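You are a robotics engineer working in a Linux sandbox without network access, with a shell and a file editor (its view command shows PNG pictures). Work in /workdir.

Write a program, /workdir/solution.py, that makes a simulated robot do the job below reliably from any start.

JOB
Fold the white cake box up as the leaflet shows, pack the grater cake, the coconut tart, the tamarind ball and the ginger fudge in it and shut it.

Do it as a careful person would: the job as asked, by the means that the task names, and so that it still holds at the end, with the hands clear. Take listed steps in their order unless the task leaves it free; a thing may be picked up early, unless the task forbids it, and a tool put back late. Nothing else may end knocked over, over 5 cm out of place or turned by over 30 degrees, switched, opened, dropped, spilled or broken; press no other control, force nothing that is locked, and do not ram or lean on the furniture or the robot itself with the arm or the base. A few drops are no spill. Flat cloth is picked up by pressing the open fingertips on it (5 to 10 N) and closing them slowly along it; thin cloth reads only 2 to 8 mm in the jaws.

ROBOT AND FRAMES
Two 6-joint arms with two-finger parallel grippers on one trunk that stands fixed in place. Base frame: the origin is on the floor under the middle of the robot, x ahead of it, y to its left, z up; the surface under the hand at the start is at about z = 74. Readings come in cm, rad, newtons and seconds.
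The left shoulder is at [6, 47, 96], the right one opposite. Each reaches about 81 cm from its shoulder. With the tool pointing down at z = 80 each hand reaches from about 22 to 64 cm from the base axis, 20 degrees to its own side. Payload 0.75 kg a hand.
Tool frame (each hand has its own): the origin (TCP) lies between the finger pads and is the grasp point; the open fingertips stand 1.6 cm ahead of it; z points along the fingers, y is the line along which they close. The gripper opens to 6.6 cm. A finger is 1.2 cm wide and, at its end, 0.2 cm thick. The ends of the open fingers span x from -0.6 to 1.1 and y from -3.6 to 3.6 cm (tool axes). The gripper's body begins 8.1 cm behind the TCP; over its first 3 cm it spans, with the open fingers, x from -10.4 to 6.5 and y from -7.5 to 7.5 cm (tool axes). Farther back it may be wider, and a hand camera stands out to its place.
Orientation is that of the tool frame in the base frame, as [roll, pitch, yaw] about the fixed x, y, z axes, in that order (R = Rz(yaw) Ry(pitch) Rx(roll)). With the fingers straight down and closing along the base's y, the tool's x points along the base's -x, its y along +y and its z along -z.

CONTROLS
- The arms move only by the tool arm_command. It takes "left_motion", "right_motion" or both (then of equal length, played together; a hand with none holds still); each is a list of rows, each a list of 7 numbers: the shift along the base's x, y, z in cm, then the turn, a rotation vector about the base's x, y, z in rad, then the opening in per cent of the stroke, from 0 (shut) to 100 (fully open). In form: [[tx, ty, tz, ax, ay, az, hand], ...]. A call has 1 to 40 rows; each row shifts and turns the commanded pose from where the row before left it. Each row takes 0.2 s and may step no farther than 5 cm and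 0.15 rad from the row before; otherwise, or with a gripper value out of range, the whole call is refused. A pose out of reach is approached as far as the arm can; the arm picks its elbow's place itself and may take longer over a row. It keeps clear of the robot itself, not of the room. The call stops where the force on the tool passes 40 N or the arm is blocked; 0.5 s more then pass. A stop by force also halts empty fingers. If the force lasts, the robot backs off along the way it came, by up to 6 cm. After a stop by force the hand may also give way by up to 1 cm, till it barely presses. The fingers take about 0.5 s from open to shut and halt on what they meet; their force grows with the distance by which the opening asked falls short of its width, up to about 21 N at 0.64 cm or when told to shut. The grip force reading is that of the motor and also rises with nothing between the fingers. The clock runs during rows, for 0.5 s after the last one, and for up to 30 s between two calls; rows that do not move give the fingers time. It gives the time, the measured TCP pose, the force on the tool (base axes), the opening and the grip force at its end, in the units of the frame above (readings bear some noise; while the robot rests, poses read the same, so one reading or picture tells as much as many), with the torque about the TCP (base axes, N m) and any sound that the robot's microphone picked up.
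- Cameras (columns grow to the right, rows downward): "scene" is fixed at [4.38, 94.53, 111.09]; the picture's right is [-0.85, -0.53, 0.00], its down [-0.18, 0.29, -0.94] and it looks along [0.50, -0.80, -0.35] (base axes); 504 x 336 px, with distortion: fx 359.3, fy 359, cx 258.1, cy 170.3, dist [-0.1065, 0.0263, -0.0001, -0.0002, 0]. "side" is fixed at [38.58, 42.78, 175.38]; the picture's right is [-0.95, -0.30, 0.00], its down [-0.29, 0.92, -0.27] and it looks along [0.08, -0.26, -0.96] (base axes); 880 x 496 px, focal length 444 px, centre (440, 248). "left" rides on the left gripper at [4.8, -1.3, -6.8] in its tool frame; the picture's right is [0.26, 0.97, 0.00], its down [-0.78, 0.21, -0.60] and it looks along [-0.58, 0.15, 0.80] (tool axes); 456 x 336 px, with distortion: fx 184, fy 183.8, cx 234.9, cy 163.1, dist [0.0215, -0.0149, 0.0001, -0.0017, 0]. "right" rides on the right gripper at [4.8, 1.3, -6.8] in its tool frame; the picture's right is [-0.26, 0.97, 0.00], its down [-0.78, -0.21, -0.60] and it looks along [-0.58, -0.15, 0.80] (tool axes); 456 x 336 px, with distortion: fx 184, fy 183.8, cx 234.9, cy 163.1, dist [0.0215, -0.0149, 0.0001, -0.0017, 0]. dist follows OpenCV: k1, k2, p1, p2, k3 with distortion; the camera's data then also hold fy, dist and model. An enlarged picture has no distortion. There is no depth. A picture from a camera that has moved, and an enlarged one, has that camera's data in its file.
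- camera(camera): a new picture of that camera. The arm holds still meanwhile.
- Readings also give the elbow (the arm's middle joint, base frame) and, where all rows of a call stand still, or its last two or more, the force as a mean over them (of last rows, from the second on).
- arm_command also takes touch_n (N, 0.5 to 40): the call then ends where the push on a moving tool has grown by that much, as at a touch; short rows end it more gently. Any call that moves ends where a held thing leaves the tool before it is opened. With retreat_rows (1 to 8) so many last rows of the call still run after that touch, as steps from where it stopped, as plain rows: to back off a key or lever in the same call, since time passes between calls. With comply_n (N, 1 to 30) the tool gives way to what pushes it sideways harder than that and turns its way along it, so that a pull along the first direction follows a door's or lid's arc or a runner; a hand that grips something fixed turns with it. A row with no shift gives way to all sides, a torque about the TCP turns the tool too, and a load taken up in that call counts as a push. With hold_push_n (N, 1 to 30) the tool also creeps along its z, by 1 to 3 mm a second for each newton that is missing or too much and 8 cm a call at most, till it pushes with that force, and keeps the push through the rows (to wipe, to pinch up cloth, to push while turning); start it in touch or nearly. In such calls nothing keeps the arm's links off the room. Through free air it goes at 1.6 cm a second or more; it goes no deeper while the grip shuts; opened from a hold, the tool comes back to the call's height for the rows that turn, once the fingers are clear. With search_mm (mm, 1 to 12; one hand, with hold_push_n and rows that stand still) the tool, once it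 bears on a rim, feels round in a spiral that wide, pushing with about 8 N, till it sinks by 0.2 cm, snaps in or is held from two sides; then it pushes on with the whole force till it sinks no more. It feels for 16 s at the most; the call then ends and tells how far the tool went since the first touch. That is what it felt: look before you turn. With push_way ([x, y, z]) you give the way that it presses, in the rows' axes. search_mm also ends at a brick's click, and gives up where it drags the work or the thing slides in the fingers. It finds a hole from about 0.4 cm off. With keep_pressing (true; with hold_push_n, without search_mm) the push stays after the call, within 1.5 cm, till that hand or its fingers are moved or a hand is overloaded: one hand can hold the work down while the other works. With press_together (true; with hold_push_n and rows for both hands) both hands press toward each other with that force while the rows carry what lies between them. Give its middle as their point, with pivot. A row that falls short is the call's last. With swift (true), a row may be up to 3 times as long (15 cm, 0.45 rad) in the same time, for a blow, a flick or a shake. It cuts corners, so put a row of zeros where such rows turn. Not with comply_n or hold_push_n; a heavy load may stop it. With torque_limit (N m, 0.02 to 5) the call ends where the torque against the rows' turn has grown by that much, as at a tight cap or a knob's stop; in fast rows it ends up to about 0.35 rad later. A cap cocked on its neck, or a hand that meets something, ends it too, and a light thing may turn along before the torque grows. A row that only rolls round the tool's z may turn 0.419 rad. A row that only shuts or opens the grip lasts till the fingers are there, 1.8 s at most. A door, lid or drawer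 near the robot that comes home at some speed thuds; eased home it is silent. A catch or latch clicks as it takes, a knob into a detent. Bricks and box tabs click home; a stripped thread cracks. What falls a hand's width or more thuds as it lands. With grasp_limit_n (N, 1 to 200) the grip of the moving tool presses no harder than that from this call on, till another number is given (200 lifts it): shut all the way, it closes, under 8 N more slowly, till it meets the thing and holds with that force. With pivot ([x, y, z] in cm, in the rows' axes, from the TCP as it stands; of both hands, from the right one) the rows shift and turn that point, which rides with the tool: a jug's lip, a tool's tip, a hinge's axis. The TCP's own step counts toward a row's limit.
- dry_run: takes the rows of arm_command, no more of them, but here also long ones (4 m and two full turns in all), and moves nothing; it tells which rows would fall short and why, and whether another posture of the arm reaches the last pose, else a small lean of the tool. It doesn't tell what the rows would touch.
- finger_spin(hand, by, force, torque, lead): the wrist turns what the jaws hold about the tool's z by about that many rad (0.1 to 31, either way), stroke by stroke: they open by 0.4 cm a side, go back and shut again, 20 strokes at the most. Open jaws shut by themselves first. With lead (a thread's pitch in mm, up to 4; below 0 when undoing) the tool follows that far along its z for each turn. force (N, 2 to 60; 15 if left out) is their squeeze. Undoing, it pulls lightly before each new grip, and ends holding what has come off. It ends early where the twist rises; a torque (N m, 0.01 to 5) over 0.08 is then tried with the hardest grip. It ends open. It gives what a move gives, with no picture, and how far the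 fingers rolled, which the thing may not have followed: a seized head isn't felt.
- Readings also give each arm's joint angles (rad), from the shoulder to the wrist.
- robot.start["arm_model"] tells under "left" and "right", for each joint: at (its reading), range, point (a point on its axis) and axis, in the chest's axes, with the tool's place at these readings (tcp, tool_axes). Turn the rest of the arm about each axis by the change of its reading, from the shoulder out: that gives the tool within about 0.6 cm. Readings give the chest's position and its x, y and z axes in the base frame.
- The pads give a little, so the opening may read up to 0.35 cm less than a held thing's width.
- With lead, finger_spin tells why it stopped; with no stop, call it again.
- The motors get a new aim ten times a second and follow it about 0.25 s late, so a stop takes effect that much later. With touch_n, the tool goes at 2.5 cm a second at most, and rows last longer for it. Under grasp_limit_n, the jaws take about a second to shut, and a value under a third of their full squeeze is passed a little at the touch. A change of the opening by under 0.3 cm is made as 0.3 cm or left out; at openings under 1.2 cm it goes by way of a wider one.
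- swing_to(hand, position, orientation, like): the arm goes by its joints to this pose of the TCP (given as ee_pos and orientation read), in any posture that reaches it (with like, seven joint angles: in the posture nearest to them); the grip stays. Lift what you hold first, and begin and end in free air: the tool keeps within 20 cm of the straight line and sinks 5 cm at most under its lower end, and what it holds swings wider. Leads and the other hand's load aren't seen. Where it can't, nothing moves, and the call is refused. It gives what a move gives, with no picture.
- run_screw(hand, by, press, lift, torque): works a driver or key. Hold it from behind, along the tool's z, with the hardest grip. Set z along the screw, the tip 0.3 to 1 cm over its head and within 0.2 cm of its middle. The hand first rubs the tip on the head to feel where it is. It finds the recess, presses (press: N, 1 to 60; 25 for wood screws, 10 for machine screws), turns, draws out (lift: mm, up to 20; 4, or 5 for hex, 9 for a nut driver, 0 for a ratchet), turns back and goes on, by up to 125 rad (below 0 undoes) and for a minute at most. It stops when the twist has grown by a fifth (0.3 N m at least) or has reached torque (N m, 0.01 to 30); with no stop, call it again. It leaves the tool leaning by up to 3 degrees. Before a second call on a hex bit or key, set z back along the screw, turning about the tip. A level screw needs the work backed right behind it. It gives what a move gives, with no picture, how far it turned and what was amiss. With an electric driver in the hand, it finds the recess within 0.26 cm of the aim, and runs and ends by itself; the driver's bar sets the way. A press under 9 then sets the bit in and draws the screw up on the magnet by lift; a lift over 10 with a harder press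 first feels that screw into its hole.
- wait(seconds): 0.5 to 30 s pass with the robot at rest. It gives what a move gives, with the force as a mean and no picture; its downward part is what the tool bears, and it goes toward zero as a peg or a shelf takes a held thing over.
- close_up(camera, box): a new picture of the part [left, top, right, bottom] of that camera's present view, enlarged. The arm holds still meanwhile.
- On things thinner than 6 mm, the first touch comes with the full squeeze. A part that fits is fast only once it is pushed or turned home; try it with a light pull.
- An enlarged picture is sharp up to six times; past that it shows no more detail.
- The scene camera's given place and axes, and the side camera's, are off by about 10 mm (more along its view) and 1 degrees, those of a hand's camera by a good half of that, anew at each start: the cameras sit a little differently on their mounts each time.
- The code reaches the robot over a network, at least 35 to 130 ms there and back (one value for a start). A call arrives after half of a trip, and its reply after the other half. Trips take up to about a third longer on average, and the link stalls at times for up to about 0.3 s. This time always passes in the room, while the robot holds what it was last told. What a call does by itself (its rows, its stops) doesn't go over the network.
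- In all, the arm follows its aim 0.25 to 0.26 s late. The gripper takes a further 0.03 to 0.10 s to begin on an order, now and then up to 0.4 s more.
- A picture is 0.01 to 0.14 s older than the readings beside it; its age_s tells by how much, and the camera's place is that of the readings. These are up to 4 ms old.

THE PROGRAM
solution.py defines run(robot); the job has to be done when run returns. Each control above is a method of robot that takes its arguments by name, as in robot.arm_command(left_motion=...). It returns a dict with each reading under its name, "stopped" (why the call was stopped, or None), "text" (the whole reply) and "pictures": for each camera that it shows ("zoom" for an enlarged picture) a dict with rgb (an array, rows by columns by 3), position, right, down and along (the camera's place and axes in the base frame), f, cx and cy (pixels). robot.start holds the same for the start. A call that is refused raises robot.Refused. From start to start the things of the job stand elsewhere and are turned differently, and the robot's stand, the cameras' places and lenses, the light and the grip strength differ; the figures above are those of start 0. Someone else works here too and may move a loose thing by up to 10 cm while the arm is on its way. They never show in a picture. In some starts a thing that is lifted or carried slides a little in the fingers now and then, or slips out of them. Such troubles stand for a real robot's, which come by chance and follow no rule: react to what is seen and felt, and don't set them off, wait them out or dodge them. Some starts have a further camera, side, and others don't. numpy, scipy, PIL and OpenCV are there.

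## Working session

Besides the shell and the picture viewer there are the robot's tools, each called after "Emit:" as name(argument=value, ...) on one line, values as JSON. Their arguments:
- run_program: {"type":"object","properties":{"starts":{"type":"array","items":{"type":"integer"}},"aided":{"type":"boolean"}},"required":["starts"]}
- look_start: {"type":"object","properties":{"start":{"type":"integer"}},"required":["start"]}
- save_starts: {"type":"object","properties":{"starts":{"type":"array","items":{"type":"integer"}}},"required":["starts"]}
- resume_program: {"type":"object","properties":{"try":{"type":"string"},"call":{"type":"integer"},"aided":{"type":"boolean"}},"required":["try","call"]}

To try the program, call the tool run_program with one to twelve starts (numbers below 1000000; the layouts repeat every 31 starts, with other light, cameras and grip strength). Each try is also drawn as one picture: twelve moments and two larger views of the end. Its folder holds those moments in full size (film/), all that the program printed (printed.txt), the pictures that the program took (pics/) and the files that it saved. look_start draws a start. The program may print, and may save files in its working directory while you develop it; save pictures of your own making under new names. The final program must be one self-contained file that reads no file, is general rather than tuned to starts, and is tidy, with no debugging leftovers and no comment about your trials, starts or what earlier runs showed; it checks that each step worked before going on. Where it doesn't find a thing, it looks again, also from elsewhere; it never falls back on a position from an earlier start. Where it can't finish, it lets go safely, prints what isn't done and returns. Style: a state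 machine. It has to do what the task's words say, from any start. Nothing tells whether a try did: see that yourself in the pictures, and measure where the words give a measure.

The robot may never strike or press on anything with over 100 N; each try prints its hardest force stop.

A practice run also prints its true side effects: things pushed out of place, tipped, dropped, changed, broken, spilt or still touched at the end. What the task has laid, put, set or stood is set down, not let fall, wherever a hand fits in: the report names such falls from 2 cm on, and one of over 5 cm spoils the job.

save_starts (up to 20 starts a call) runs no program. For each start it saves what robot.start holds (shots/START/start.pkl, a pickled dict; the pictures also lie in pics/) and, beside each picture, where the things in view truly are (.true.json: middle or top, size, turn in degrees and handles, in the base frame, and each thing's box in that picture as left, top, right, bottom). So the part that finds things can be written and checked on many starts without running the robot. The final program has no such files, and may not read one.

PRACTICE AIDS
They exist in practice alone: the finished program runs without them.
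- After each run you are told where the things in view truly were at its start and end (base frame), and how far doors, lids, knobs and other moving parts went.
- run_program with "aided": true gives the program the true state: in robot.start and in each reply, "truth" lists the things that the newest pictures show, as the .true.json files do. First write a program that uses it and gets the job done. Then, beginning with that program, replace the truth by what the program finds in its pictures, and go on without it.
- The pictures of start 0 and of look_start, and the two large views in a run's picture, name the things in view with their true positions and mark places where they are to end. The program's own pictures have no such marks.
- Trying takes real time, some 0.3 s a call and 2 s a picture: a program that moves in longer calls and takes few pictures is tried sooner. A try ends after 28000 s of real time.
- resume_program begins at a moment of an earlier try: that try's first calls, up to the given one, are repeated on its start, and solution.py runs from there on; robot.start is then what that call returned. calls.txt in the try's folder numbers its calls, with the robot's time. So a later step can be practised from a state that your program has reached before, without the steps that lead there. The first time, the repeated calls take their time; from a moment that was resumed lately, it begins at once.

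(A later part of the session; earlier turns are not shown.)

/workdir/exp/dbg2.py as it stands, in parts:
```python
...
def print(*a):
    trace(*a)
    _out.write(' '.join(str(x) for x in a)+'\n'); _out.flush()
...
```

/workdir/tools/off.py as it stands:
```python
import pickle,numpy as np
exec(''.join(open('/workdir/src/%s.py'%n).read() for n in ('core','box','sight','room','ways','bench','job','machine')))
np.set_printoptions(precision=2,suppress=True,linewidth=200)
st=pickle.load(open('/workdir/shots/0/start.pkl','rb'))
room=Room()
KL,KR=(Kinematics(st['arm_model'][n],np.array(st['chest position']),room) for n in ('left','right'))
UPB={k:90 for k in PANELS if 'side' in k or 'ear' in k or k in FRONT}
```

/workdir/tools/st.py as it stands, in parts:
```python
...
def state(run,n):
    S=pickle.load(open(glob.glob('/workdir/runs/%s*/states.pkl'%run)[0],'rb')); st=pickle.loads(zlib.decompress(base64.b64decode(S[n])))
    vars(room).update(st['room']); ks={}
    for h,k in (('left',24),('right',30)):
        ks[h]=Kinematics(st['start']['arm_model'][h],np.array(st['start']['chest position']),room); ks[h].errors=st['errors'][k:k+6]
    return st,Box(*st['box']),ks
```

```bash
cd /workdir; cat src/machine.py src/ways.py
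```

```text
# ---------------------------------------------------------------- the state machine

class Machine(Job):
    """decide() names the state that serves the first goal not yet met; a setback leads to recover() and a new decision."""
    PATIENCE = {'place_blank': 26, 'carry': 16, 'move_tray': 8, 'take_front': 8, 'lift_lid': 8}
    STIRRED = {'lift_lid': [{'lid': (10, 10)}], 'take_front': [{'lid': (12, 8), 'inner wall': (10, 10)}],
               'soften_back': [{'lid': (8, 8), 'back wall': (6, 8)}], 'lift_front': FRONTS, 'roll_front': FRONTS, 'seat_front': FRONTS,
               'raise_back': LIDS + [{'lid': (8, 8), 'back wall': (6, 8)}], 'shut': LIDS}

    # ------------------------------------------------------------ where things should stand

    def stand(self, phase):
        """Where the box is within reach of both hands for a phase of the work."""
        edge, shoulder = self.room.corner[0], self.right.kin.shoulder
        if phase == 'flat':
            return self.box.stood(max(np.clip(self.room.leaflet_at(22) - 18.5, 39.5, 42.5), edge + 9.5), 22.5, 8)
        if phase == 'front':
            return self.box.stood(max(39, edge + 9), 20, -12)
        x = max({'packing': 35, 'shutting': 36}.get(phase, 37.5), edge + 6)
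        y = shoulder[1] + np.sqrt((62.3 if phase == 'packing' else 65.5) ** 2 - (x - shoulder[0]) ** 2)
        if phase == 'packing':
            return self.box.stood(x, y, -15)
        if phase == 'shutting':
            stands = [self.box.stood(x, y + shift, -12) for shift in range(14)]
            return next((box for box in stands if self.gap([box], *(self.home or self.tray)) > .5), stands[-1])
        lid = min(43.2, self.room.leaflet_at(35) - 19) if phase == 'right lid wing' else 45
        return self.box.stood(x, y, -np.degrees(np.arcsin((lid - x) / 24)))

    @staticmethod
    def gap(boxes, place, yaw, front=8.8):
        """How far a tray at a place is from boxes that reach so far to the front."""
        points = np.array([box.at(x, y) for box in boxes for x in np.linspace(-8.3, 8.3, 5) for y in np.linspace(-front, 8, 6)])
        return (np.abs((points - place) @ yawed(yaw)) - TRAY / 2)[:, :2].max(1).min()

    def tray_goal(self):
        """The nearest place at which the tray is on the table, within reach and out of the way."""
        here, yaw = self.tray
        flat, packing = [self.stand('flat'), self.stand('front')], [self.stand('packing')]

        def cost(place):
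            gap = min(self.gap(flat, place, yaw, 20), self.gap(packing, place, yaw))
            reach = np.linalg.norm((place - self.right.kin.shoulder)[:2])
            return max(0, 2 - gap) + max(0, reach - 60) + 2 * max(0, 8 - self.room.inside(place)) + .1 * np.linalg.norm(place - here)
        best = min((np.array([x, y, TABLE]) for x in range(42, 62, 2) for y in np.arange(-24, 0, 1.5)), key=cost)
        return best if cost(here) > cost(best) + 1 else None

    def draws(self, box, goal):
        """Worthwhile draws (spot, whereto): an end straight to its place or, if the blank lies far askew, a swing by an ear or an end."""
        def possible(spot, to):
            way = np.array([box.at(*spot), to])
            reach = np.linalg.norm((way - self.left.kin.shoulder)[:, :2], axis=1)
            return self.room.inside(way) > 0 and 23 < reach.min() and reach.max() < 72 and self.room.off_leaflet(way) > 4
        ends, ears = [(0, -16.5), (0, 31.8)], list(product((-10.6, 10.6), (-11.3, 11.1)))
        direct = [(spot, goal.at(*spot)) for spot in ends]
        if abs(wrapped(goal.yaw - box.yaw)) < 45 and all(possible(*draw) for draw in direct):
            return [(spot, to) for spot, to in direct if np.linalg.norm(to - box.at(*spot)) > 1.5] or direct
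        swings = ((spot, box.at(*spot) + np.r_[polar(heading, length), 0])
                  for spot, heading, length in product(ends + ears, range(0, 360, 30), (7, 16)))
        return [(spot, to) for spot, to in swings if possible(spot, to) and np.linalg.norm((to - self.left.kin.shoulder)[:2]) < 63]

    def next_draw(self):
        """The first of the three draws that bring the flat blank nearest to its stand, past all that is in the way."""
        goal = self.stand('flat')

        def cramp(box):
            rim = box.origin + RIM @ box.axes[:, :2].T
            return max(0, 2.5 - self.room.off_leaflet(rim), 15 - rim[:, 0].min(), 8 - self.room.inside(box.at(*MIDDLE_OF_BLANK)),
                       13 - np.linalg.norm(rim - self.tray[0], axis=1).min())

        def cost(box):
            off = min(.5 * np.linalg.norm(box.origin - goal.origin), 6) + .4 * abs(wrapped(box.yaw - goal.yaw))
            return off + 4 * max(0, cramp(box) - allowed)
        allowed = cramp(goal) + .4 * max(0, self.tries['place_blank'] - 10)
        plans = [(0, self.box, None)]
        for _ in range(3):
            ahead = [(spent, box.drawn(*draw), first or draw) for spent, box, first in plans for draw in self.draws(box, goal)]
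            plans = sorted(((.6 * spent + cost(box), box, first) for spent, box, first in ahead), key=lambda plan: plan[0])[:14] or plans
        if not plans[0][2]:
            raise Setback('the blank is out of reach')
        return plans[0][2]

    def place_blank(self):
        self.draw_blank(*self.next_draw())

    def astray(self, phase, cm, degrees):
        goal = self.stand(phase)
        return np.linalg.norm(goal.origin - self.box.origin) > cm or abs(wrapped(goal.yaw - self.box.yaw)) > degrees

    def unfolded(self, names, good, enough):
        """The first of some panels that has not yet stood well; after two tries, less will do."""
        for name in names:
            if self.box.folds[name] >= (good if self.tries[name] < 2 else enough):
                self.done.add(name)
        return next((name for name in names if name not in self.done), None)

    # ------------------------------------------------------------ deciding

    def decide(self):
        for stage in (self.get_ready, self.fold_sides, self.fold_front, self.fold_lid, self.fill, self.finish):
            step = stage()
            if step:
                return step

    def get_ready(self):
        if 'found' not in self.done:
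            return self.find_blank,
        if self.lost:
            return self.find_again,
        if 'left learnt' not in self.done:
            return self.learn_left,
        if not self.tray:
            return self.survey,
        if 'tray placed' not in self.done:
            goal = self.tray_goal()
            if goal is not None and self.tries['move_tray'] < 3:
                return self.move_tray, goal
            self.done.add('tray placed')

    def fold_sides(self):
        side, ear = self.unfolded(SIDES, 85.5, 83), self.unfolded(BACK_EARS, 83, 76)
        if not side and not ear and 'back softened' in self.done:
            return self.holding_front and (self.release_front,)
        if self.holding_front:
            return (self.raise_side, side) if side else (self.turn_ear, ear) if ear else (self.soften_back,)
        if self.astray('flat', 2.2, 6):
            return self.place_blank,
        if 'right learnt' not in self.done:
            return self.learn_right,
        return (self.lift_lid,) if self.box.folds['lid'] < 9 else (self.take_front,)

    def fold_front(self):
        if 'front seated' in self.done:
            return None
        if self.rolled:
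            return self.seat_front,
        ear = self.unfolded(FRONT_EARS, 83, 76)
        if self.astray('front', 3.5, 10):
            return self.carry, self.stand('front')
        if ear:
            return self.turn_front_ear, ear
        return (self.lift_front,) if self.box.folds['front wall'] < 30 else (self.roll_front,)

    def fold_lid(self):
        wing, flap = self.unfolded(WINGS, 90, 87), self.unfolded(['lid flap'], 45, 40)
        if wing:
            outward = (self.box.at(0, 24) - self.stand(wing).at(0, 24))[0] * (1 if wing == 'right lid wing' else -1)
            if self.astray(wing, 2.5, 12) or outward > 1.2:
                return self.carry, self.stand(wing)
            return self.raise_wing, wing
        if flap or 'back raised' not in self.done:
            if self.astray('left lid wing', 3.5, 15):
                return self.carry, self.stand('left lid wing')
            return (self.raise_flap, flap) if flap else (self.raise_back,)

    def fill(self):
        if 'packed' in self.done:
            return None
        name = next((name for name in SPOTS if name not in self.done), None)
        if not name:
            return self.check_packing,
        if self.astray('packing', 1.5, 8):
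            return self.carry, self.stand('packing')
        return (self.pack if name in self.sweets else self.seek), name

    def finish(self):
        if self.box.closure < CLOSED:
            return (self.carry, self.stand('shutting')) if self.astray('shutting', 2, 8) else (self.shut,)
        if self.home and np.linalg.norm(self.tray[0] - self.home[0]) > 2:
            return self.move_tray, self.home[0]

    # ------------------------------------------------------------ setbacks

    def let_go_of_all(self):
        for hand in self.hands:
            if not (hand is self.right and self.holding_front):
                with suppress(Setback):
                    if self.box and hand.tip[2] < TABLE + self.headroom:
                        hand.let_go(min(max(hand.width + 1.5, 3), STROKE), 5)
                with suppress(Setback):
                    self.withdraw(hand)

    def recover(self, outcomes):
        """Let go, and see how things stand now."""
        self.let_go_of_all()
        self.lifted &= self.holding_front
        if self.box:
            self.expect(slide=1.5, turn=5, bend=3)
            try:
                self.look(self.left, outcomes=outcomes)
            except Setback:
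                self.lost = outcomes

    def find_again(self):
        """Look for the box from elsewhere and all round its old place, with less trust in what was known of it."""
        self.grasp, self.lifted = None, False
        self.let_go_of_all()
        spot = self.box.at(*CHANCE.uniform(-6, 6, 2))
        self.watch(self.left, spot, 30, lambda pose, q: -pose[1][2, 2] + .2 * CHANCE.random())
        views, known = [self.photo(name) for name in ['left'] + [view.name for view in self.fixed]], self.box.level()
        _, shift, turn = self.tracker.search(views, known, 30, 60, 2)
        for box in (known.stood(*(known.origin + shift)[:2], known.yaw + turn), known):
            self.expect(box, slide=3, turn=10, bend=6)
            if self.tracker.update(views, self.lost):
                self.look()
                self.lost = None
                return

    def step(self, state, *arguments):
        """Run one state; False if it has been tried too often."""
        names = [name for name in arguments if isinstance(name, str)]
        key = names[0] if names and state != self.seek else state.__name__
        self.tries[key] += 1
        if self.tries[key] > self.PATIENCE.get(key, 6):
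            return False
        try:
            state(*arguments)
            self.failed.clear()
        except Setback as setback:
            self.failed[self.variant] += 1
            self.sweets = {name: sweet for name, sweet in self.sweets.items() if name not in names}
            print('%s: %s' % (' '.join([state.__name__] + names), setback))
            self.recover(self.STIRRED.get(state.__name__, [{name: (45, 35) for name in names if name in PANELS}]))
        return True

    def run(self):
        step = self.decide()
        while step and self.step(*step):
            step = self.decide()
        self.grasp = None
        self.let_go_of_all()
        if step:
            goals = {'the box is not folded': 'back raised' in self.done, 'the sweets are not all packed': 'packed' in self.done,
                     'the lid is not shut': 'packed' in self.done and self.box.closure >= CLOSED}
            undone = [text for text, met in goals.items() if not met] or ['the tray is not back in its place']
            print('Gave up at %s: %s.' % (step[0].__name__, ', '.join(undone)))
        else:
            print('The box is folded, packed and shut.')


def run(robot):
    Machine(robot).run()


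# ---------------------------------------------------------------- ways of the hands

OUTER, MIDDLE, INNER = 1, 0, -1
BACK, LID = PANELS['back wall'][1][1], PANELS['lid'][1][1]
FRONT = ('front wall', 'wall top', 'inner wall')
OVERLAP, HOLD = 1.8, 2.8
SPOTS = {'grater cake': (3.1, 2.2), 'coconut tart': (-3, -2.9), 'tamarind ball': (3.2, -3), 'ginger fudge': (-3.1, 3.2)}
SWAYS = (0, -10, 10, -20, 20, -30, 30)


class Section:
    """Hand poses in a cut across a crease. A point is (out from the crease, up); a lean tips the hand outward,
    a sway tips it along the crease, and a flip rolls it half round."""

    def __init__(self, point, axes, sway=0, flip=False):
        self.point, self.axes, self.sway, self.flip = point, axes, sway, flip

    def place(self, point):
        return self.point + self.axes @ [-point[0], 0, point[1]]

    def at(self, point, lean=0, opening=0, finger=OUTER, rows=1):
        """The pose that puts one fingertip, or the middle between both, at a point."""
        (c, s), (cos, sin) = polar(lean), polar(self.sway)
        across = self.axes @ [c, 0, s]
        R = frame(self.axes @ [cos * s, sin, -cos * c], across) @ (FLIP if self.flip else np.eye(3))
        return self.place(point) + finger * across * opening / 2 - TIP * R[:, 2], R, opening, rows

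    def pinch(self, angle, radius, opening=0, rows=1, height=CARD / 2):
        """The pose of fingers astride a panel folded by an angle, their tips at a radius from the crease."""
        return self.at(polar(angle, radius) + [0, height], 90 - angle, opening, MIDDLE, rows)

    def local(self, place):
        return ((place - self.point) @ self.axes)[::2] * [-1, 1]

    def where(self, hand, finger=OUTER):
        across = hand.R[:, 1] * np.sign(hand.R[:, 1] @ self.axes[:, 0])
        return self.local(hand.tip - finger * across * hand.width / 2)


def above(pose, height):
    return (pose[0] + height * UP, *pose[1:3])


def stay(rows):
    return None, None, None, rows


def swayed(sways=SWAYS, cost=.003):
    return {(sway, flip): abs(sway) * cost for sway in sways for flip in (False, True)}


def pointing(spot, heading, lean, flip, opening=0.):
    """Both fingertips level at a spot, the fingers pointing down and toward a heading."""
    return Section(spot, yawed(heading - 90), lean, flip).at((0, 0), 0, opening, MIDDLE)


def press_way(spot, heading, lean, flip):
    pose = pointing(spot, heading, lean, flip)
    return [above(pose, 7), above(pose, 1.2), pose]


def slide_way(spot, goal, *variant):
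    pose = pointing(spot, *variant)
    return [above(pose, 8), above(pose, 1), pointing(goal, *variant)]


def lid_way(box, sway, flip):
    """Up to the far edge of the flat lid with the open fingers, and round with that edge."""
    cut, length = Section(*box.crease('lid'), sway, flip), DEPTH['lid'] + DEPTH['lid flap']
    return [cut.at(point, 20, STROKE) for point in ((length + 1, 7), (length + .8, .3), polar(58, length))]


def front_way(box, sway, flip):
    """Under the raised front edge of the blank, and shut on it."""
    edge = box.at(-4, -18.87, CARD / 2, 'inner wall')
    cut, height = Section(np.r_[edge[:2], TABLE], yawed(box.yaw + 90), sway, flip), edge[2] - TABLE
    z = max(.7, height - 2.6)
    out = .5 - (height - z) * np.tan(np.radians(40))
    return [cut.at((out + 2.5, z + 4), 40, STROKE), cut.at((out + 2.5, z), 40, STROKE), cut.at((out, z), 40, STROKE),
            cut.at((out - .4, z + 1), 40, 0, rows=8), cut.at((out, z + 10), 40, 0)]


def catch_way(box, down, name, top, along, sway, end_sway, flip):
    """Astride a panel's raised edge, shut on it, and round with it about its crease, which by then lies as in `down`."""
    angle, depth, radius = box.folds[name], DEPTH[name], DEPTH[name] - OVERLAP
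    cut, lean = Section(*box.crease(name, along), sway, flip), np.clip(75 - angle, 10, 25)
    back = polar(90 - lean)
    under = polar(angle, depth) + [0, CARD / 2] + polar(-lean, np.interp(angle, (20, 60), (.6, 1.5))) - (depth - radius + .2) * back
    under += max(0, TABLE + .5 - cut.place(under)[2]) * np.array([.1, 1])
    way = [cut.at(point, lean, STROKE) for point in (under + 6 * back + [.7, 0], under + [.7, 0], under)]
    way.append(cut.pinch(90 - lean, radius, rows=12))
    for a in (86, 98, 110, min(top, 122), 100 if top > 122 else 70):
        cut = Section(*down.crease(name, along), np.interp(a, (70, 98), (sway, end_sway)), flip)
        way.append(cut.pinch(a, radius, height=.3))
    return way + (flatten_way(cut, depth, top) if top > 122 else [cut.pinch(70, r, 3.5, 3) for r in (radius, radius + 9)])


def flatten_way(cut, depth, top):
    """The inner finger goes to stand on the card, while the outer one sweeps a standing panel over and lets it rise."""
    def span(point, rows=4):
        d = point - np.array([-5.1, CARD])
        return cut.at(point, -np.degrees(np.arctan2(d[1], d[0])), min(np.linalg.norm(d), STROKE), rows=rows)
    radius = depth - 1.15
    way = [(*above(span((.7, radius - .4)), .6), 10), span((-1.2, radius - .6))]
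    way += [span(polar(angle, radius + .1) + [0, CARD], 5) for angle in (144, 152, top)]
    return way + [cut.at(point, 0, 4, rows=4) for point in (polar(130, depth - .6), (1.2, depth - .5), (1.2, 10))]


def ear_way(box, name, top, sway, end_sway, flip):
    """Astride a standing ear from above, shut on it, round about its upright crease and back to square."""
    side, end = np.sign(PANELS[name][3][1])
    corner, angle = box.at(side * 8.15, end * 8.33, CARD / 2), box.folds[name]
    slant = np.clip(88 - box.folds[PANELS[name][0]], 0, 10)
    up = box.axes @ np.insert(polar(90 - slant) * [side, 1], 1, 0)

    def pose(a, height, opening, rows=1):
        along, (c, s) = spin(up * np.radians(a) * side * end) @ box.axes[:, 1] * end, polar(np.interp(a, (20, 90), (sway, end_sway)))
        R = frame(s * along - c * up, np.cross(up, along)) @ (FLIP if flip else np.eye(3))
        return corner + up * height + along * np.interp(a, (30, 120), (4., 4.4)) - TIP * R[:, 2], R, opening, rows
    wide = np.interp(angle, (70, 100), (4.5, 3))
    way = [pose(angle, 9, wide), pose(angle, 2.9, wide), pose(angle, 2.9, 0, 6)]
    return way + [pose(a, 2.9, 0, 2) for a in (*np.linspace(angle, top, 11)[1:], *np.linspace(top, 95, 4)[1:])]


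def carry_way(box, goal, along, sway, flip):
    """Astride the left side wall, shut on it, and on with it to a new stand."""
    here, there = (Section(*b.crease('left side', along), sway, flip) for b in (box, goal))
    angle = np.clip(box.folds['left side'], 80, 95)
    return [here.pinch(angle, 9, 3.5), here.pinch(angle, 2.6, 3.5), here.pinch(angle, 2.6, rows=6), there.pinch(angle, 2.6, rows=10)]


def scoop_way(box, sway, flip):
    """Under the edge of the flat front with the open fingers, up with it, and back. A bent front is propped up by its wall."""
    cut, length = Section(*box.crease('front wall'), sway, flip), 10.2
    if box.folds['wall top'] + box.folds['inner wall'] > 40:
        out = max(cut.local(box.at(0, -18.87, 0, 'inner wall'))[0], 5.2) + 2
        points = [(out + 2, 8), (out, .4), (4.6, .6)] + [polar(a, 4.1) + [.2, 0] for a in (20, 35, 50, 70, 92)]
        return [cut.at(point, 48, rows=3) for point in points + [(6, 5), (12, 11.5)]]
    points = [(length + 1.7, 7), (length + 1.7, .4)] + [polar(a, length) - polar(48, .9) for a in (9, 15, 25, 35, 47)]
    points += [polar(58, 9), polar(73, 8.4), polar(88, 7.8), polar(98, 7.5), (8, 6.5), (12, 11.5)]
    return [cut.at(point, 42, 6.5, rows=2) for point in points]


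def roll_way(box, sway, flip):
    """Astride the inner wall, shut on it, up with the front wall and on over the top."""
    cut = Section(*box.crease('front wall'), sway, flip)
    point = cut.local(box.at(0, PANELS['inner wall'][1][1] - HOLD, CARD / 2, 'inner wall'))
    finger = np.clip(sum(box.folds[name] for name in FRONT), 68, 135)
    way = [cut.at(point + polar(finger, d), 90 - finger, w, MIDDLE, n) for d, w, n in ((7, 5, 1), (0, 5, 1), (0, 0, 8))]
    for wall, inner in ((60, 78), (74, 90), (84, 104), (92, 118), (98, 131), (102, 143), (104, 154)):
        point = polar(wall, DEPTH['front wall']) + polar(inner, DEPTH['wall top'] + HOLD) + [0, CARD / 2]
        way.append(cut.at(point, 90 - max(inner, finger), 0, MIDDLE, 2))
    return way


def hand_over_way(cut, pinched):
    """From the pinch on the rolled-over inner wall: the outer finger keeps it down while the other comes out from under it."""
    hinge = pinched - polar(154, HOLD)
    return [cut.at(hinge + polar(angle, HOLD) + [0, .4], lean, opening, OUTER, rows) for angle, lean, opening, rows in
            ((163, -50, 1.2, 3), (170, -30, 3, 5), (176, -10, 4, 3), (180, 14, 4, 5), (180, 14, 0, 12), (180, 0, 0, 4))]


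def tuck_way(cut, out):
    """The inner finger stays on the inner wall, the outer one steps over the front wall, and both go down astride."""
    way = [cut.at((out, z), lean, opening, INNER, rows) for z, lean, opening, rows in
           ((5.6, -32, 0, 6), (5.6, -32, 5.5, 16), (5.5, -15, 5.5, 4), (5.5, 18, 5.5, 7))]
    return way + [cut.at((.2, z), lean, opening, OUTER, 5) for z, lean, opening in ((3.7, 22, 3.6), (3.4, 14, 3), (2.9, 4, 2.6), (2.2, 0, 3), (1, 0, 3))]


def rock_way(cut, leans):
    """Shut on the doubled front wall and rock, which lifts the tabs over the base and then pulls them into their slots."""
    return [(*cut.at((.25, 1), lean, 1.)[:2], 0, 6) for lean in leans]


def pack_way(box, name, place, yaw, heading, turn, lean, flip):
    """Astride a sweet, up with it, over the box's wall and down; the hand keeps its lean, so the sweet stays level."""
    def grasp(spot, toward, opening):
        p, R, *_ = pointing(spot + 1.3 * UP, toward, lean, flip)
        return p + .6 * R[:, 2], R, opening
    solid = SWEETS[name][0]
    heading += wrapped(4 * (yaw - heading)) / 4 * (len(solid) == 8)
    width = np.ptp(solid @ yawed(heading - yaw)[:, 1])
    pick, held = (grasp(place, heading, opening) for opening in (min(width + 2.6, STROKE), 0))
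    put, free = (grasp(box.at(*SPOTS[name], CARD + .3), box.yaw + 90 + turn, opening) for opening in (0, width + .9))
    return [above(pick, 8), above(pick, 2.4), pick, above(held, 8), above(put, 7.5), above(put, 2), put, free, above(free, 9)]


def wall_way(box, sway, flip):
    """Under the far end of the lid with shut fingers, and up and along it till the back wall stands."""
    cut = Section(*box.crease('back wall'), sway, flip)
    low = np.clip(cut.local(box.crease('lid flap')[0])[1] - 1.6, .5, 3.5)
    points = [((26, 9), 46), ((25.5, low + 1.5), 46), ((23.3, low), 46), ((20, low), 46), ((19, 3.7), 50),
              ((13, 9), 55), ((7.8, 9.3), 55), ((3.9, 8.5), 55), ((1.6, 7.4), 55), ((-1.8, 7.3), 47)]
    return [cut.at(point, lean, rows=3) for point, lean in points]


def lower_way(box, sway, flip):
    """On from the standing wall: one finger bears down on the lid while the other stands behind the wall."""
    cut = Section(*box.crease('back wall'), sway, flip)

    def fork(lid, behind, rows):
        ahead = STROKE * polar(35)[0] - behind
        return cut.at((-ahead, 5.2 + ahead / np.tan(np.radians(lid))), 35, STROKE, INNER, rows)
    return [cut.at((-4.2, 8.3), 40, rows=4), fork(53, 2.1, 8), fork(58, 1.3, 4), fork(64, .6, 5), fork(80, .6, 8), fork(87, .6, 6)]


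def stop_way(box, turn, lean, flip):
    """The right hand's way: behind the front wall as a stop, then up to the lid's flap, in with it, and away."""
    def on_flap(lid, flap, radius):
        return box.folded({'back wall': 88, 'lid': lid, 'lid flap': flap}).at(0, 29.86 + radius, -.45, 'lid flap')
    lid, flap = np.clip(box.closure - 89, 60, 64) if box.closure < 163 else 77, min(box.folds['lid flap'], 70)
    spots = [box.at(0, y, z) for y, z in ((-13, 9), (-11, 4), (-9.2, 4), (-14, 4.5), (-14, 11.5))]
    spots += [on_flap(lid + sag, angle, 2.7) for sag, angle in ((0, flap - 35), (0, flap), (1, 85), (2, 114))]
    spots += [on_flap(80, 118, 2.1), on_flap(84, 110, 1.5), box.at(0, -12, 9)]
    return [(*pointing(spot, box.yaw + 90 + turn, lean, flip, 3)[:3], rows) for spot, rows in zip(spots, [4] * 9 + [8, 6, 4])]
```

```bash
cd /workdir; cat tools/st.py; cat exp/dbg2.py; grep -n "^46[0-9]\|^47[0-6]" runs/209_start151/trace.txt | head -30; grep -n "tray\|survey" runs/209_start151/out.txt | head
```

```text
exec(open('/workdir/tools/off.py').read())
import sys,glob,zlib,base64
def state(run,n):
    S=pickle.load(open(glob.glob('/workdir/runs/%s*/states.pkl'%run)[0],'rb')); st=pickle.loads(zlib.decompress(base64.b64decode(S[n])))
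    vars(room).update(st['room']); ks={}
    for h,k in (('left',24),('right',30)):
        ks[h]=Kinematics(st['start']['arm_model'][h],np.array(st['start']['chest position']),room); ks[h].errors=st['errors'][k:k+6]
    return st,Box(*st['box']),ks

import pickle,time,base64,zlib,traceback
np.set_printoptions(precision=2,suppress=True,linewidth=200)
_out=open('out.txt','w')
_tr=open('trace.txt','w')
def trace(*a): _tr.write(' '.join(str(x) for x in a).strip()+'\n'); _tr.flush()
def print(*a):
    trace(*a)
    _out.write(' '.join(str(x) for x in a)+'\n'); _out.flush()
short=lambda k:k.replace('left ','L').replace('right ','R').replace('front','f').replace('back','b').replace(' ','').replace('lidwing','wing').replace('lidflap','flap').replace('innerwall','inner').replace('walltop','top')
class DJob(Machine):
    def __init__(s,robot):
        if globals().get('NOSIDE') and NOSIDE(robot): robot.start['pictures'].pop('side',None)
        s.T={}; s.n=0; s.shown={}; s.fresh=set(); s.looks=[]; s.saved={}; s.tag=''
        if 'STATE' in globals():
            st=pickle.loads(zlib.decompress(base64.b64decode(STATE))); now=dict(robot.start); robot.start.update(st['start']); robot.start['pictures']={}
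            Job.__init__(s,robot); s.now=now; s.restore(st)
        else:
            s.start0={k:robot.start[k] for k in ('arm_model','chest position')}
            s.pics0={k:{**v,'rgb':np.full_like(v['rgb'],128)} for k,v in robot.start['pictures'].items() if k in ('scene','side')}
            Job.__init__(s,robot)
        s.note(robot.start)
    verbose=''
    KEEP=('done','tray','home','sweets','lifted','grasp','n','T','start0','pics0','tries','stands','packed','settled','tops')
    def mark(s):
        t=s.tracker; b=t.box
        st=dict(start=s.start0,own={k:getattr(s,k) for k in s.KEEP if hasattr(s,k)},box=b and (b.origin,b.axes,b.folds),errors=t.errors,P=t.P.astype('f4'),room=dict(vars(s.room)),busy=[h.name for h in s.busy],hands=[(h.opening,h.sense) for h in s.hands])
        s.saved[s.n]=base64.b64encode(zlib.compress(pickle.dumps(st))).decode(); pickle.dump(s.saved,open('states.pkl','wb'))
    def restore(s,st):
        vars(s).update(st['own']); t=s.tracker; t.box=Box(*st['box']); t.errors=st['errors']; t.P=st['P'].astype(float)+1e-7*np.eye(t.SIZE); vars(s.room).update(st['room']); s.busy={getattr(s,n) for n in st['busy']}
        for h,(o,se) in zip(s.hands,st['hands']): h.opening,h.sense,h.kin.errors=o,se,t.errors[t.ARM[h.name]:][:6]
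        s.fixed=[s.view(k,v) for k,v in s.pics0.items()]; s.first=None
    def note(s,r):
        for t in r.get('truth',[]):
            n=t['name'].replace('white cake box','box').replace('box ',''); s.T[n]=t; s.fresh.add(n)
    def call(s,control,**a):
        k=getattr(s,'split',0); keys=[x for x in a if x.endswith('_motion')]
        if k and control=='arm_command' and len(a[keys[0]])>k:
            for i in range(0,len(a[keys[0]]),k):
                r=s.call(control,**{**a,**{x:a[x][i:i+k] for x in keys}})
                if r['stopped']: break
            return r
        r=Job.call(s,control,**a); s.n+=1; s.note(r)
        if control=='arm_command' and s.box:
            for h in s.hands:
                if h.name+'_motion' in a: s.say('%dr'%len(a[h.name+'_motion'])+('P' if 'hold_push_n' in a else '')+(' STOP' if r['stopped'] else ''),h,h.name[0] in s.verbose)
        if getattr(s,'each',None) and control=='arm_command': s.peek('',*s.each)
        for l in r['text'].split('\n'):
            if 'out of reach' in l: print('  !',s.n,l[:5],l[55:170]); break
            if 'heard' in l or 'click' in l or 'thud' in l: print('  !',s.n,l[:100])
        return r
    def view(s,name,picture):
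        v=Job.view(s,name,picture); v.picture=picture; return v
    def look(s,*hands,**o):
        s.fresh=set(); t0=time.process_time(); s.expect(slide=0,turn=0,bend=0); t=s.tracker; before=dict(n=s.n,box=(t.box.origin,t.box.axes,t.box.folds),errors=t.errors.copy(),P=t.P.copy(),lifted=s.lifted)
        update=t.update
        def spy(views,*a):
            before.update(P=t.P.copy(),views=[(v.name,{**v.picture,'rgb':cv2.imencode('.jpg',v.picture['rgb'],[1,97])[1]},v.joints,v.slack) for v in views],T={k:s.T[k] for k in s.fresh}); s.looks.append(before); return update(views,*a)
        t.update=spy
        try: return Job.look(s,*hands,**o)
        finally: t.update=update; s.report('%.1fs'%(time.process_time()-t0))
    def report(s,text=''):
        b=s.box; T=s.T.get('box'); o=[]
        for k in NAMES[1:]:
            e=b.folds[k]; tr=s.T[k].get('now') if k in s.fresh else None; key=e if tr is None else tr
            if abs(key-s.shown.get(k,0))>4 or (tr is not None and abs(e-tr)>7): o.append('%s=%.0f/%s'%(short(k),e,'?' if tr is None else round(tr))); s.shown[k]=key
        d='' if 'box' not in s.fresh else 'd%s %.0f'%((b.at(0,0,.15)-T['centre']).round(1),wrapped(b.yaw-T['yaw']))
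        print('  ',s.n,'%.2f'%s.tracker.share,text,'(%.1f %.1f %.0f)'%(*b.origin[:2],b.yaw),d,*o)
    def glance(s,*a):
        f,v=Job.glance(s,*a); print('      see',s.n,*['%s %s %d'%(k.split()[1],(p-s.T[k]['centre'])[:2].round(1) if k in s.T else p.round(1),wrapped(4*(y-s.T[k]['yaw']))/4 if k in s.T and len(SWEETS[k][0])==8 else 0) for k,(p,y) in f.items()]); return f,v
    def bring(s,name,way):
        w=s.right.width
        try: Job.bring(s,name,way)
        finally: print('      width %.2f'%w)
    def spot_tray(s,*a):
        Job.spot_tray(s,*a); t=s.T.get('cooling tray'); print('      tray',s.room.corner,s.tray[0][:2].round(1),round(s.tray[1]),'true',t and (t['centre'][:2],t['yaw']))
    def approach(s,hand,way,variants,*a):
        poses,v=Job.approach(s,hand,way,variants,*a); m=hand.kin.follow(hand.q,poses)[1]
        print('     ',hand.name[0],np.round(np.array(v,float)).astype(int).tolist(),'m%.2f'%m); return poses,v
    def say(s,t,h=None,loud=True):
        h=h or s.left; B=yawed(s.box.yaw); o=s.box.level().origin; f=lambda v:'('+' '.join('%.1f'%x for x in v)+')'; tips=[B.T@(h.tip+k*h.R[:,1]*h.width/2-o) for k in ((-1,1) if h.width>.8 else (0,))]
        (print if loud else trace)('     ',s.n,t,h.name[0],'w%.2f'%h.width,*map(f,tips),'F',*(B.T@h.force).round().astype(int))
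    def peek(s,text='',*names):
        s.fresh=set(); b=s.box; v=s.fixed[-1]; s.tracker.aim(v); c=v.project(b.at(0,getattr(s,'peekY',-6),3)); r=getattr(s,'peekR',55); r=s.call('close_up',camera=v.name,box=[int(x) for x in (c[0]-r*1.3,c[1]-r,c[0]+r*1.3,c[1]+r)])
        print('       >',text,*['%s=%s'%(short(k),round(s.T[k].get('now')) if k in s.fresh else '?') for k in names or FRONT+SIDES],np.round(s.T['box']['centre'][:2],1))
    def do(s,state,*a):
        s.mark(); print(s.n,state,*[x for x in a if not isinstance(x,(Box,Hand))],'t%d'%s.now['time_s']); getattr(s,state)(*a)
    def step(s,state,*a):
        s.mark(); print(s.n,state.__name__,*[x for x in a if isinstance(x,str)],'t%d'%s.now['time_s'])
        if getattr(s,'until',None)==state.__name__: raise SystemError('until')
        return Machine.step(s,state,*a)
    def close(s):
        s.mark(); print('END',s.n); pickle.dump(s.looks,open('looks.pkl','wb'))
def run(robot):
    j=DJob(robot)
    try: script(j)
    except Exception as e: print('EXC',j.n,traceback.format_exc()[-500:])
    j.close()
416:460 0.85 0.2s (36.1 7.6 -15) d[-0.2  0.4  0.1] 0
417:460 pack grater cake t782
418:461 20r l w6.59 (-8.5 23.6 22.6) (-10.2 29.9 22.8) F 10 -2 1
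419:462 15r r w6.59 (25.8 -12.7 19.9) (24.0 -6.3 19.8) F -5 -7 0
421:463 2r r w6.59 (24.1 -14.7 22.5) (22.3 -8.3 22.5) F 14 22 5
422:464 8r r w6.59 (25.9 -12.7 21.2) (24.2 -6.4 21.2) F -8 -11 -2
424:465 2r r w6.59 (24.2 -14.9 23.9) (22.5 -8.5 23.9) F 15 21 6
425:466 8r r w6.59 (26.1 -12.7 21.2) (24.4 -6.3 21.3) F -8 -11 -2
427:467 2r r w6.59 (24.4 -14.6 23.7) (22.7 -8.2 23.8) F 14 22 5
429:468 3r l w6.59 (-8.2 23.8 22.5) (-9.9 30.1 22.5) F 9 -2 3
430:469 11r r w6.59 (7.4 -28.2 21.7) (5.7 -21.8 21.7) F 8 11 -1
431:471 0.86 0.1s (36.0 7.8 -15) d[-0.3  0.6  0.1] 0 Rwing=102/103
432:471 seek grater cake t800
433:472 3r l w6.59 (-8.3 23.5 22.5) (-10.0 29.9 22.4) F 8 -2 2
434:473 5r r w6.59 (14.2 -23.0 22.5) (12.6 -16.6 22.5) F -9 -13 -5
436:474 pack grater cake t804
437:475 3r l w6.59 (-8.3 23.6 22.4) (-10.0 29.9 22.5) F 5 0 1
438:476 12r r w6.59 (27.8 -12.6 19.8) (25.2 -6.6 19.9) F -6 -8 0
5:15 survey t40
7:      tray [ 30. -26.] [47.5 -6.4] 87 true ([48.0, -6.7], 176.0)
8:19 move_tray t47
10:      tray [ 30. -26.] [47.8 -6.1] 88 true ([48.0, -6.7], 176.0)
13:      tray [ 30. -26.] [ 54.  -12.9] 88 true ([54.5, -12.6], 176.0)
```

```bash
cd /workdir; grep -n -A32 "raise_wing right" runs/209_start135/out.txt | head -60; grep "^40[0-9]\|^39[5-9]" runs/209_start135/trace.txt; cat src/room.py
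```

```text
100:402 raise_wing right lid wing t589
101-   408 0.89 0.3s (37.4 10.3 -15) d[-0.5  0.5  0.1] 1
102-      r [61, 28, 1] m0.28
103-  ! 412 left  n: row 33 (row 33: joint 2 at its end (1 is at the shoulder); short by 0.4 cm and 0.07 rad)
104:raise_wing right lid wing: stopped in row 34 (left hand): the force on the tool passed its limit at 40 N (the readings are from after the stop); the commanded pose is now the measured one
105-   418 0.91 1.1s (37.5 9.9 -15) d[-0.5  0.5  0.1] 1
106:418 raise_wing right lid wing t617
107-   424 0.91 0.3s (37.5 9.9 -15) d[-0.5  0.5  0.1] 1
108-      r [61, 28, 1] m0.29
109-   433 0.91 0.3s (38.0 10.4 -15) d[-0.3  0.4  0. ] 1
110:raise_wing right lid wing: stopped in row 2 (left hand): the force on the tool passed its limit at 40 N (the readings are from after the stop); the commanded pose is now the measured one
111-   440 0.92 1.2s (38.1 9.6 -13) d[-0.4  0.5  0.1] 1
112:440 raise_wing right lid wing t645
113-   446 0.92 0.3s (38.1 9.6 -13) d[-0.4  0.5  0. ] 1
114-      r [60, 28, 1] m0.29
115-   455 0.91 0.3s (38.5 10.1 -13) d[-0.3  0.4  0. ] 1
116:raise_wing right lid wing: stopped in row 2 (left hand): the force on the tool passed its limit at 40 N (the readings are from after the stop); the commanded pose is now the measured one
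117-  ! 457 left  n: row 4 (row 4: joint 2 at its end (1 is at the shoulder); short by 0.5 cm and 0.017 rad)
118-   463 0.92 1.1s (38.6 9.3 -12) d[-0.4  0.4  0.1] 1
119:463 raise_wing right lid wing t675
120-   469 0.92 0.3s (38.7 9.3 -12) d[-0.3  0.4  0. ] 1
121-      r [59, 28, 1] m0.29
122-   478 0.91 0.3s (39.0 9.8 -12) d[-0.4  0.4  0. ] 1
123:raise_wing right lid wing: stopped in row 2 (left hand): the force on the tool passed its limit at 40 N (the readings are from after the stop); the commanded pose is now the measured one
124-  ! 480 left  n: row 4 (row 4: joint 2 at its end (1 is at the shoulder); short by 0.4 cm and 0.017 rad)
125-   486 0.92 1.2s (39.2 9.1 -10) d[-0.4  0.5  0.1] 1
126:486 raise_wing right lid wing t705
127-   492 0.93 0.3s (39.3 9.1 -10) d[-0.3  0.5  0. ] 1
128-      r [59, 28, 1] m0.28
129-   500 0.91 0.3s (39.3 9.1 -10) d[-0.4  0.5  0. ] 1
130-      l [24, 30, 30, 0] m0.13
131-   519 0.93 1.5s (39.2 9.4 -8) d[-0.3  0.5  0. ] 1 bwall=3/? lid=5/4 Rwing=104/103
132-519 carry t759
133-   524 0.93 0.2s (39.0 9.1 -8) d[-0.4  0.4  0. ] 1
134-      l [3, 0, 0] m0.56
135-   533 0.93 0.2s (37.5 10.5 -19) d[-0.4  0.4  0.1] 0
136-533 raise_wing left lid wing t782
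137-   539 0.89 0.3s (37.5 10.5 -19) d[-0.4  0.4  0.1] 0
138-      r [61, 28, 1] m0.27
139-   548 0.93 0.3s (37.9 11.1 -19) d[-0.4  0.4  0. ] 0
140-      l [24, 10, 10, 0] m0.27
141-   565 0.89 1.3s (38.3 11.3 -21) d[-0.4  0.4  0. ] 1 Lwing=104/103 Rwing=98/?
142-565 raise_flap lid flap t831
143-   570 0.90 0.3s (38.3 11.3 -21) d[-0.4  0.4  0. ] 1
144-      l [0, 0, 0, 1] m0.54
145-   582 0.90 1.7s (38.4 11.4 -22) d[-0.4  0.5  0.1] 1 flap=62/61
146-582 raise_back t852
147-   587 0.89 0.3s (38.4 11.4 -22) d[-0.4  0.5  0.1] 1
148-      l [0, 0] m0.27
149-   595 0.81 1.1s (38.4 11.4 -22) d[-0.4  0.5  0. ] 1 bwall=91/89 lid=29/30
150-   601 0.89 0.3s (38.1 10.9 -22) d[-0.4  0.6  0.1] 1 bwall=34/? lid=12/?
151-601 carry t877
152-   607 0.92 0.2s (38.1 10.8 -22) d[-0.4  0.5  0. ] 1
153-      l [3, 0, 0] m0.33
154-   616 0.91 0.3s (36.3 7.6 -15) d[-0.3  0.4  0.1] 1
155-616 pack grater cake t903
156-      see 619 ball [-0.4 -0.1] 0 tart [0.3 0.9] 0 cake [0.  0.4] 0
157-      r [50, 0, 26, 0] m0.18
158-   631 0.87 0.3s (36.3 7.7 -15) d[-0.3  0.5  0.1] 1
395 2r l w3.54 (-10.0 3.0 9.0) (-6.5 3.0 9.0) F 9 -4 -3
396 4r l w3.54 (-10.0 3.1 3.0) (-6.4 3.1 3.0) F 3 -1 5
397 16r l w0.20 (-7.4 -9.6 2.8) F -7 8 8
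398 2r l w0.20 (-7.7 -9.8 2.8) F -2 3 8
399 7r l w3.50 (-9.7 -10.0 10.2) (-6.2 -10.1 10.2) F -1 1 -6
402 0.93 0.2s (37.5 10.3 -15) d[-0.4  0.5  0. ] 1
402 raise_wing right lid wing t589
403 7r l w6.60 (-3.2 14.0 18.1) (3.4 14.2 18.0) F -11 3 -2
404 13r r w0.00 (-0.3 -2.8 6.3) F 1 3 3
408 0.89 0.3s (37.4 10.3 -15) d[-0.5  0.5  0.1] 1
409 2r r w0.00 (0.1 -1.9 7.2) F -5 -16 2


# ---------------------------------------------------------------- leaflet, table, tray and sweets

TRAY, TRAY_FLOOR = np.array([18., 19., 1.2]), .4


def find_sheet(views, origin, yaw, corners, radius, turn):
    """Place and turn of a pale four-sided thing, given its corners in its own axes; and how well it fits, 0 to 1."""
    sides = np.roll(corners, -1, 0) - corners
    border = np.concatenate([corners + sides * k for k in np.linspace(.05, .95, 12)])
    inward = np.tile([unit(side) for side in np.roll(sides, -1, 0)], (12, 1))
    for step in (1.5, .3):
        points = np.r_[border + max(step, .5) * inward, border - max(step, .5) * inward] @ yawed(yaw).T + origin
        signs = np.repeat([1., -1.], len(border))
        score, shift, by = search(views, lambda view: (points, signs), origin, radius, turn, step)
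        origin, yaw, radius, turn = origin + shift, yaw + by, 1.8, 5.4
    return origin, yaw, score / (sum(view.sample(view.known, view.project(points)[None]).sum() for view in views) + 20)


class Room:
    """What the arms must keep off: the table, the robot's stand and the leaflet on its easel."""
    LEAFLET = np.array([[0, -21, 0], [0, 21, 0], [15.1, 21, 26.2], [15.1, -21, 26.2]])

    def __init__(self):
        self.foot, self.facing, self.corner, self.green = None, None, np.zeros(2), [0, 0]

    def find_leaflet(self, views):
        foot, yaw, fit = find_sheet(views, np.array([68., 33., TABLE]), 0, self.LEAFLET, 21, 27)
        if fit > .3:
            self.foot, self.facing = foot, yawed(yaw)

    def find_table(self, views):
        """Find the near edge and the right end of the table, where its green begins in these and all earlier pictures."""
        for axis, across, along in ((0, np.arange(10., 45), np.arange(-15., 50)), (1, np.arange(-48., -12), np.arange(36., 62))):
            cells = np.stack(np.meshgrid(across, along, TABLE), -1)[:, :, 0][..., [axis, 1 - axis, 2]]
            for view in views:
                green = np.float32((view.colour[..., 1] - view.colour[..., 0] > .15) * view.known)
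                self.green[axis] += view.sample(green, view.project(cells)).sum(0)
            self.corner[axis] = across[3 + np.correlate(self.green[axis], [-1, -1, -1, 0, 1, 1, 1]).argmax()]

    def inside(self, points):
        """How far points lie inside the table's near edge and its right end."""
        return (np.asarray(points)[..., :2] - self.corner).min()

    def leaflet_at(self, y):
        """The x of the leaflet's foot."""
        return self.foot[0] - (y - self.foot[1]) * self.facing[1, 0] / self.facing[0, 0]

    def off_leaflet(self, points):
        if self.foot is None:
            return np.inf
        x, y, z = ((points - self.foot) @ self.facing).T
        return np.maximum.reduce([z * .5 - x * .866, np.abs(y) - 21, z - 26.2]).min()

    def clearance(self, points):
        stand = np.maximum(points[:, 0] - 19, points[:, 2] - 86).min()
        return min((points[:, 2].min() - TABLE) / 3, stand / 8, self.off_leaflet(points) / 8)


def find_tray(views, near, yaw, radius, turn):
    corners = np.array([[-.5, -.5, 1], [.5, -.5, 1], [.5, .5, 1], [-.5, .5, 1]]) * TRAY
    return find_sheet(views, np.r_[near[:2], TABLE], yaw, corners, radius, turn)


def ring(*levels):
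    angles = np.linspace(0, 2 * np.pi, 16, endpoint=False)
    return np.array([[r * np.cos(a), r * np.sin(a), z] for r, z in levels for a in angles])


def block(x, y, z):
    return np.array([[a * x / 2, b * y / 2, c * z] for a in (-1, 1) for b in (-1, 1) for c in (0, 1)])


# name: (corners of its solid, log of red over green and of green over blue)
SWEETS = {'coconut tart': (ring((2.1, 0), (2.55, 1.3), (1.5, 2.1)), (.23, .3)),
          'grater cake': (block(4.2, 4.2, 2.2), (.45, -.17)),
          'ginger fudge': (block(5, 3, 2), (.39, .55)),
          'tamarind ball': (ring((.9, 0), (1.5, .6), (1.65, 1.3), (1.4, 2), (.6, 2.6)), (.23, .13))}


def patches(mask):
    """The connected parts of a mask without its specks and threads, largest first."""
    count, parts, sizes, _ = cv2.connectedComponentsWithStats(cv2.morphologyEx(np.uint8(mask), cv2.MORPH_OPEN, np.ones((4, 4))))
    return [parts == k for k in sorted(range(1, count), key=lambda k: -sizes[k, cv2.CC_STAT_AREA])]


def cuts(mask, warmth):
    """A patch whole, and cut by colour into each two sweets that might touch in it."""
    yield [mask]
    smooth = cv2.blur(warmth, (3, 3))
    for a, b in combinations([np.array(colour) for _, colour in SWEETS.values()], 2):
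        side = (smooth - (a + b) / 2) @ (a - b) > 0
        halves = patches(mask & side)[:1] + patches(mask & ~side)[:1]
        if len(halves) == 2:
            yield halves


def match_sweet(view, mask, warmth, floor):
    """Which sweet a patch is, by its colour and shape: (fit from 0 to 1, name, place, yaw)."""
    colour, middle = np.median(warmth[mask], axis=0), np.argwhere(mask).mean(0)[::-1]
    place, fits = view.on_plane([middle], floor + 1.1)[0] - 1.1 * UP, [(0, None, None, 0)]
    for name, (solid, tint) in SWEETS.items():
        unlike = max(0, np.linalg.norm(colour - tint) - .1) * 2
        for yaw in range(0, 180 * (unlike < .3), 4 if len(solid) == 8 else 180):
            for _ in range(3):
                hull = cv2.convexHull(np.float32(view.project(solid @ yawed(yaw).T + place)))
                m = cv2.moments(hull)
                seen, drawn = view.on_plane([middle, np.array([m['m10'], m['m01']]) / (m['m00'] + 1e-9)], floor + 1.1)
                place = place + seen - drawn
            drawn = cv2.fillConvexPoly(np.zeros(mask.shape, np.uint8), np.int32(hull * 8), 1, shift=3) > 0
            fits.append(((drawn & mask).sum() / (drawn | mask).sum() - unlike, name, place, yaw))
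    return max(fits, key=lambda fit: fit[0])


def find_sweets(view, room, floor):
    """The sweets that a picture shows well, standing at the height of a floor: name -> (place, yaw)."""
    warmth = view.colour[..., :2] - view.colour[..., 1:]
    warm = np.uint8((warmth[..., 0] > .1) & (view.colour[..., 0] > -2.1))
    fits = []
    for mask in patches(cv2.morphologyEx(warm, cv2.MORPH_CLOSE, np.ones((2, 2)))):
        place = view.on_plane([np.argwhere(mask).mean(0)[::-1]], floor + 1.1)[0]
        if room.inside(place) > 0 and np.linalg.norm(place - view.eye) < 48 and mask.mean() < .1:
            readings = ([match_sweet(view, part, warmth, floor) for part in parts] for parts in cuts(mask, warmth))
            whole = next(readings)
            fits += whole if whole[0][0] > .75 else max([whole, *readings], key=lambda parts: np.mean([part[0] for part in parts]))
    return {name: (place, yaw) for fit, name, place, yaw in sorted(fits, key=lambda fit: fit[0]) if fit > .55}
```

```bash
cd /workdir; grep "^40[89]\|^41[0-8] \|^42[4-9] \|^43[0-9] " runs/209_start135/trace.txt | cut -c1-170; grep "^41[0-3] \|^43[3-5] " runs/209_start135/calls.txt | cut -c1-200; cat > /tmp/a.py <<'E'
exec(open('/workdir/tools/st.py').read())
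st,box,ks=state('209_start135',418)
print(room.foot, room.facing[:,0], room.corner, box.origin, box.yaw, box.folds['right lid wing'], box.folds['lid'])
k=ks['left']; print(k.errors, k.low,k.high)
E
python3 /tmp/a.py; python3 -c "
import json,glob
f=sorted(glob.glob('/workdir/shots/*/*.true.json'))[:1]; print(f)"; grep -i "leaflet" runs/209_start135/*.txt | head -3
```

```text
408 0.89 0.3s (37.4 10.3 -15) d[-0.5  0.5  0.1] 1
409 2r r w0.00 (0.1 -1.9 7.2) F -5 -16 2
410 3r r w0.00 (-0.2 -2.2 1.6) F 0 2 4
411 8rP r w0.00 (-0.1 -1.9 0.6) F -1 -9 13
412 34r STOP l w6.60 (14.5 21.3 14.1) (8.4 20.7 16.5) F -19 0 -5
413 17r l w6.60 (-8.8 20.6 24.2) (-10.5 27.0 23.9) F 9 1 2
414 6r r w2.99 (0.9 -3.9 6.1) (-2.0 -3.2 6.1) F 3 14 -5
415 13r r w6.60 (7.2 -30.5 21.4) (5.5 -24.1 21.2) F 3 7 -2
418 0.91 1.1s (37.5 9.9 -15) d[-0.5  0.5  0.1] 1
418 raise_wing right lid wing t617
424 0.91 0.3s (37.5 9.9 -15) d[-0.5  0.5  0.1] 1
425 2r r w0.00 (0.1 -1.7 7.6) F 1 -4 -5
426 4r r w0.00 (-0.1 -2.5 1.1) F -1 0 2
427 2r r w0.00 (0.1 -1.8 1.7) F -4 -15 3
428 8rP r w0.00 (0.2 -1.3 0.7) F -4 -17 13
429 16r l w6.60 (14.3 22.1 8.9) (8.3 21.1 11.6) F -5 0 2
433 0.91 0.3s (38.0 10.4 -15) d[-0.3  0.4  0. ] 1
434 2r STOP l w6.60 (15.2 21.8 12.3) (9.1 20.8 14.5) F 0 0 4
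435 17r l w6.60 (-9.7 20.4 22.3) (-11.4 26.8 22.2) F 9 -1 1
436 6r r w2.99 (0.8 -4.5 5.6) (-2.1 -3.8 5.6) F 4 14 -6
437 13r r w6.60 (6.3 -30.5 21.4) (4.5 -24.1 21.3) F 5 12 0
410 597.7 s arm_command
411 599.8 s arm_command
412 608.6 s arm_command
413 612.6 s arm_command
433 635.3 s camera
434 636.5 s arm_command
435 640.5 s arm_command
[72.5 28.8 74. ] [0.98 0.22 0.  ] [ 30. -22.] [37.5   9.89 74.01] -15.058745820673924 2.2140834187461778 11.157291908755942
[-0.01 -0.01  0.01 -0.01  0.04 -0.02] [-3.05 -1.82  0.03 -3.05 -1.83 -3.05] [3.05 1.22 3.11 3.05 2.2  3.05]
[]
```

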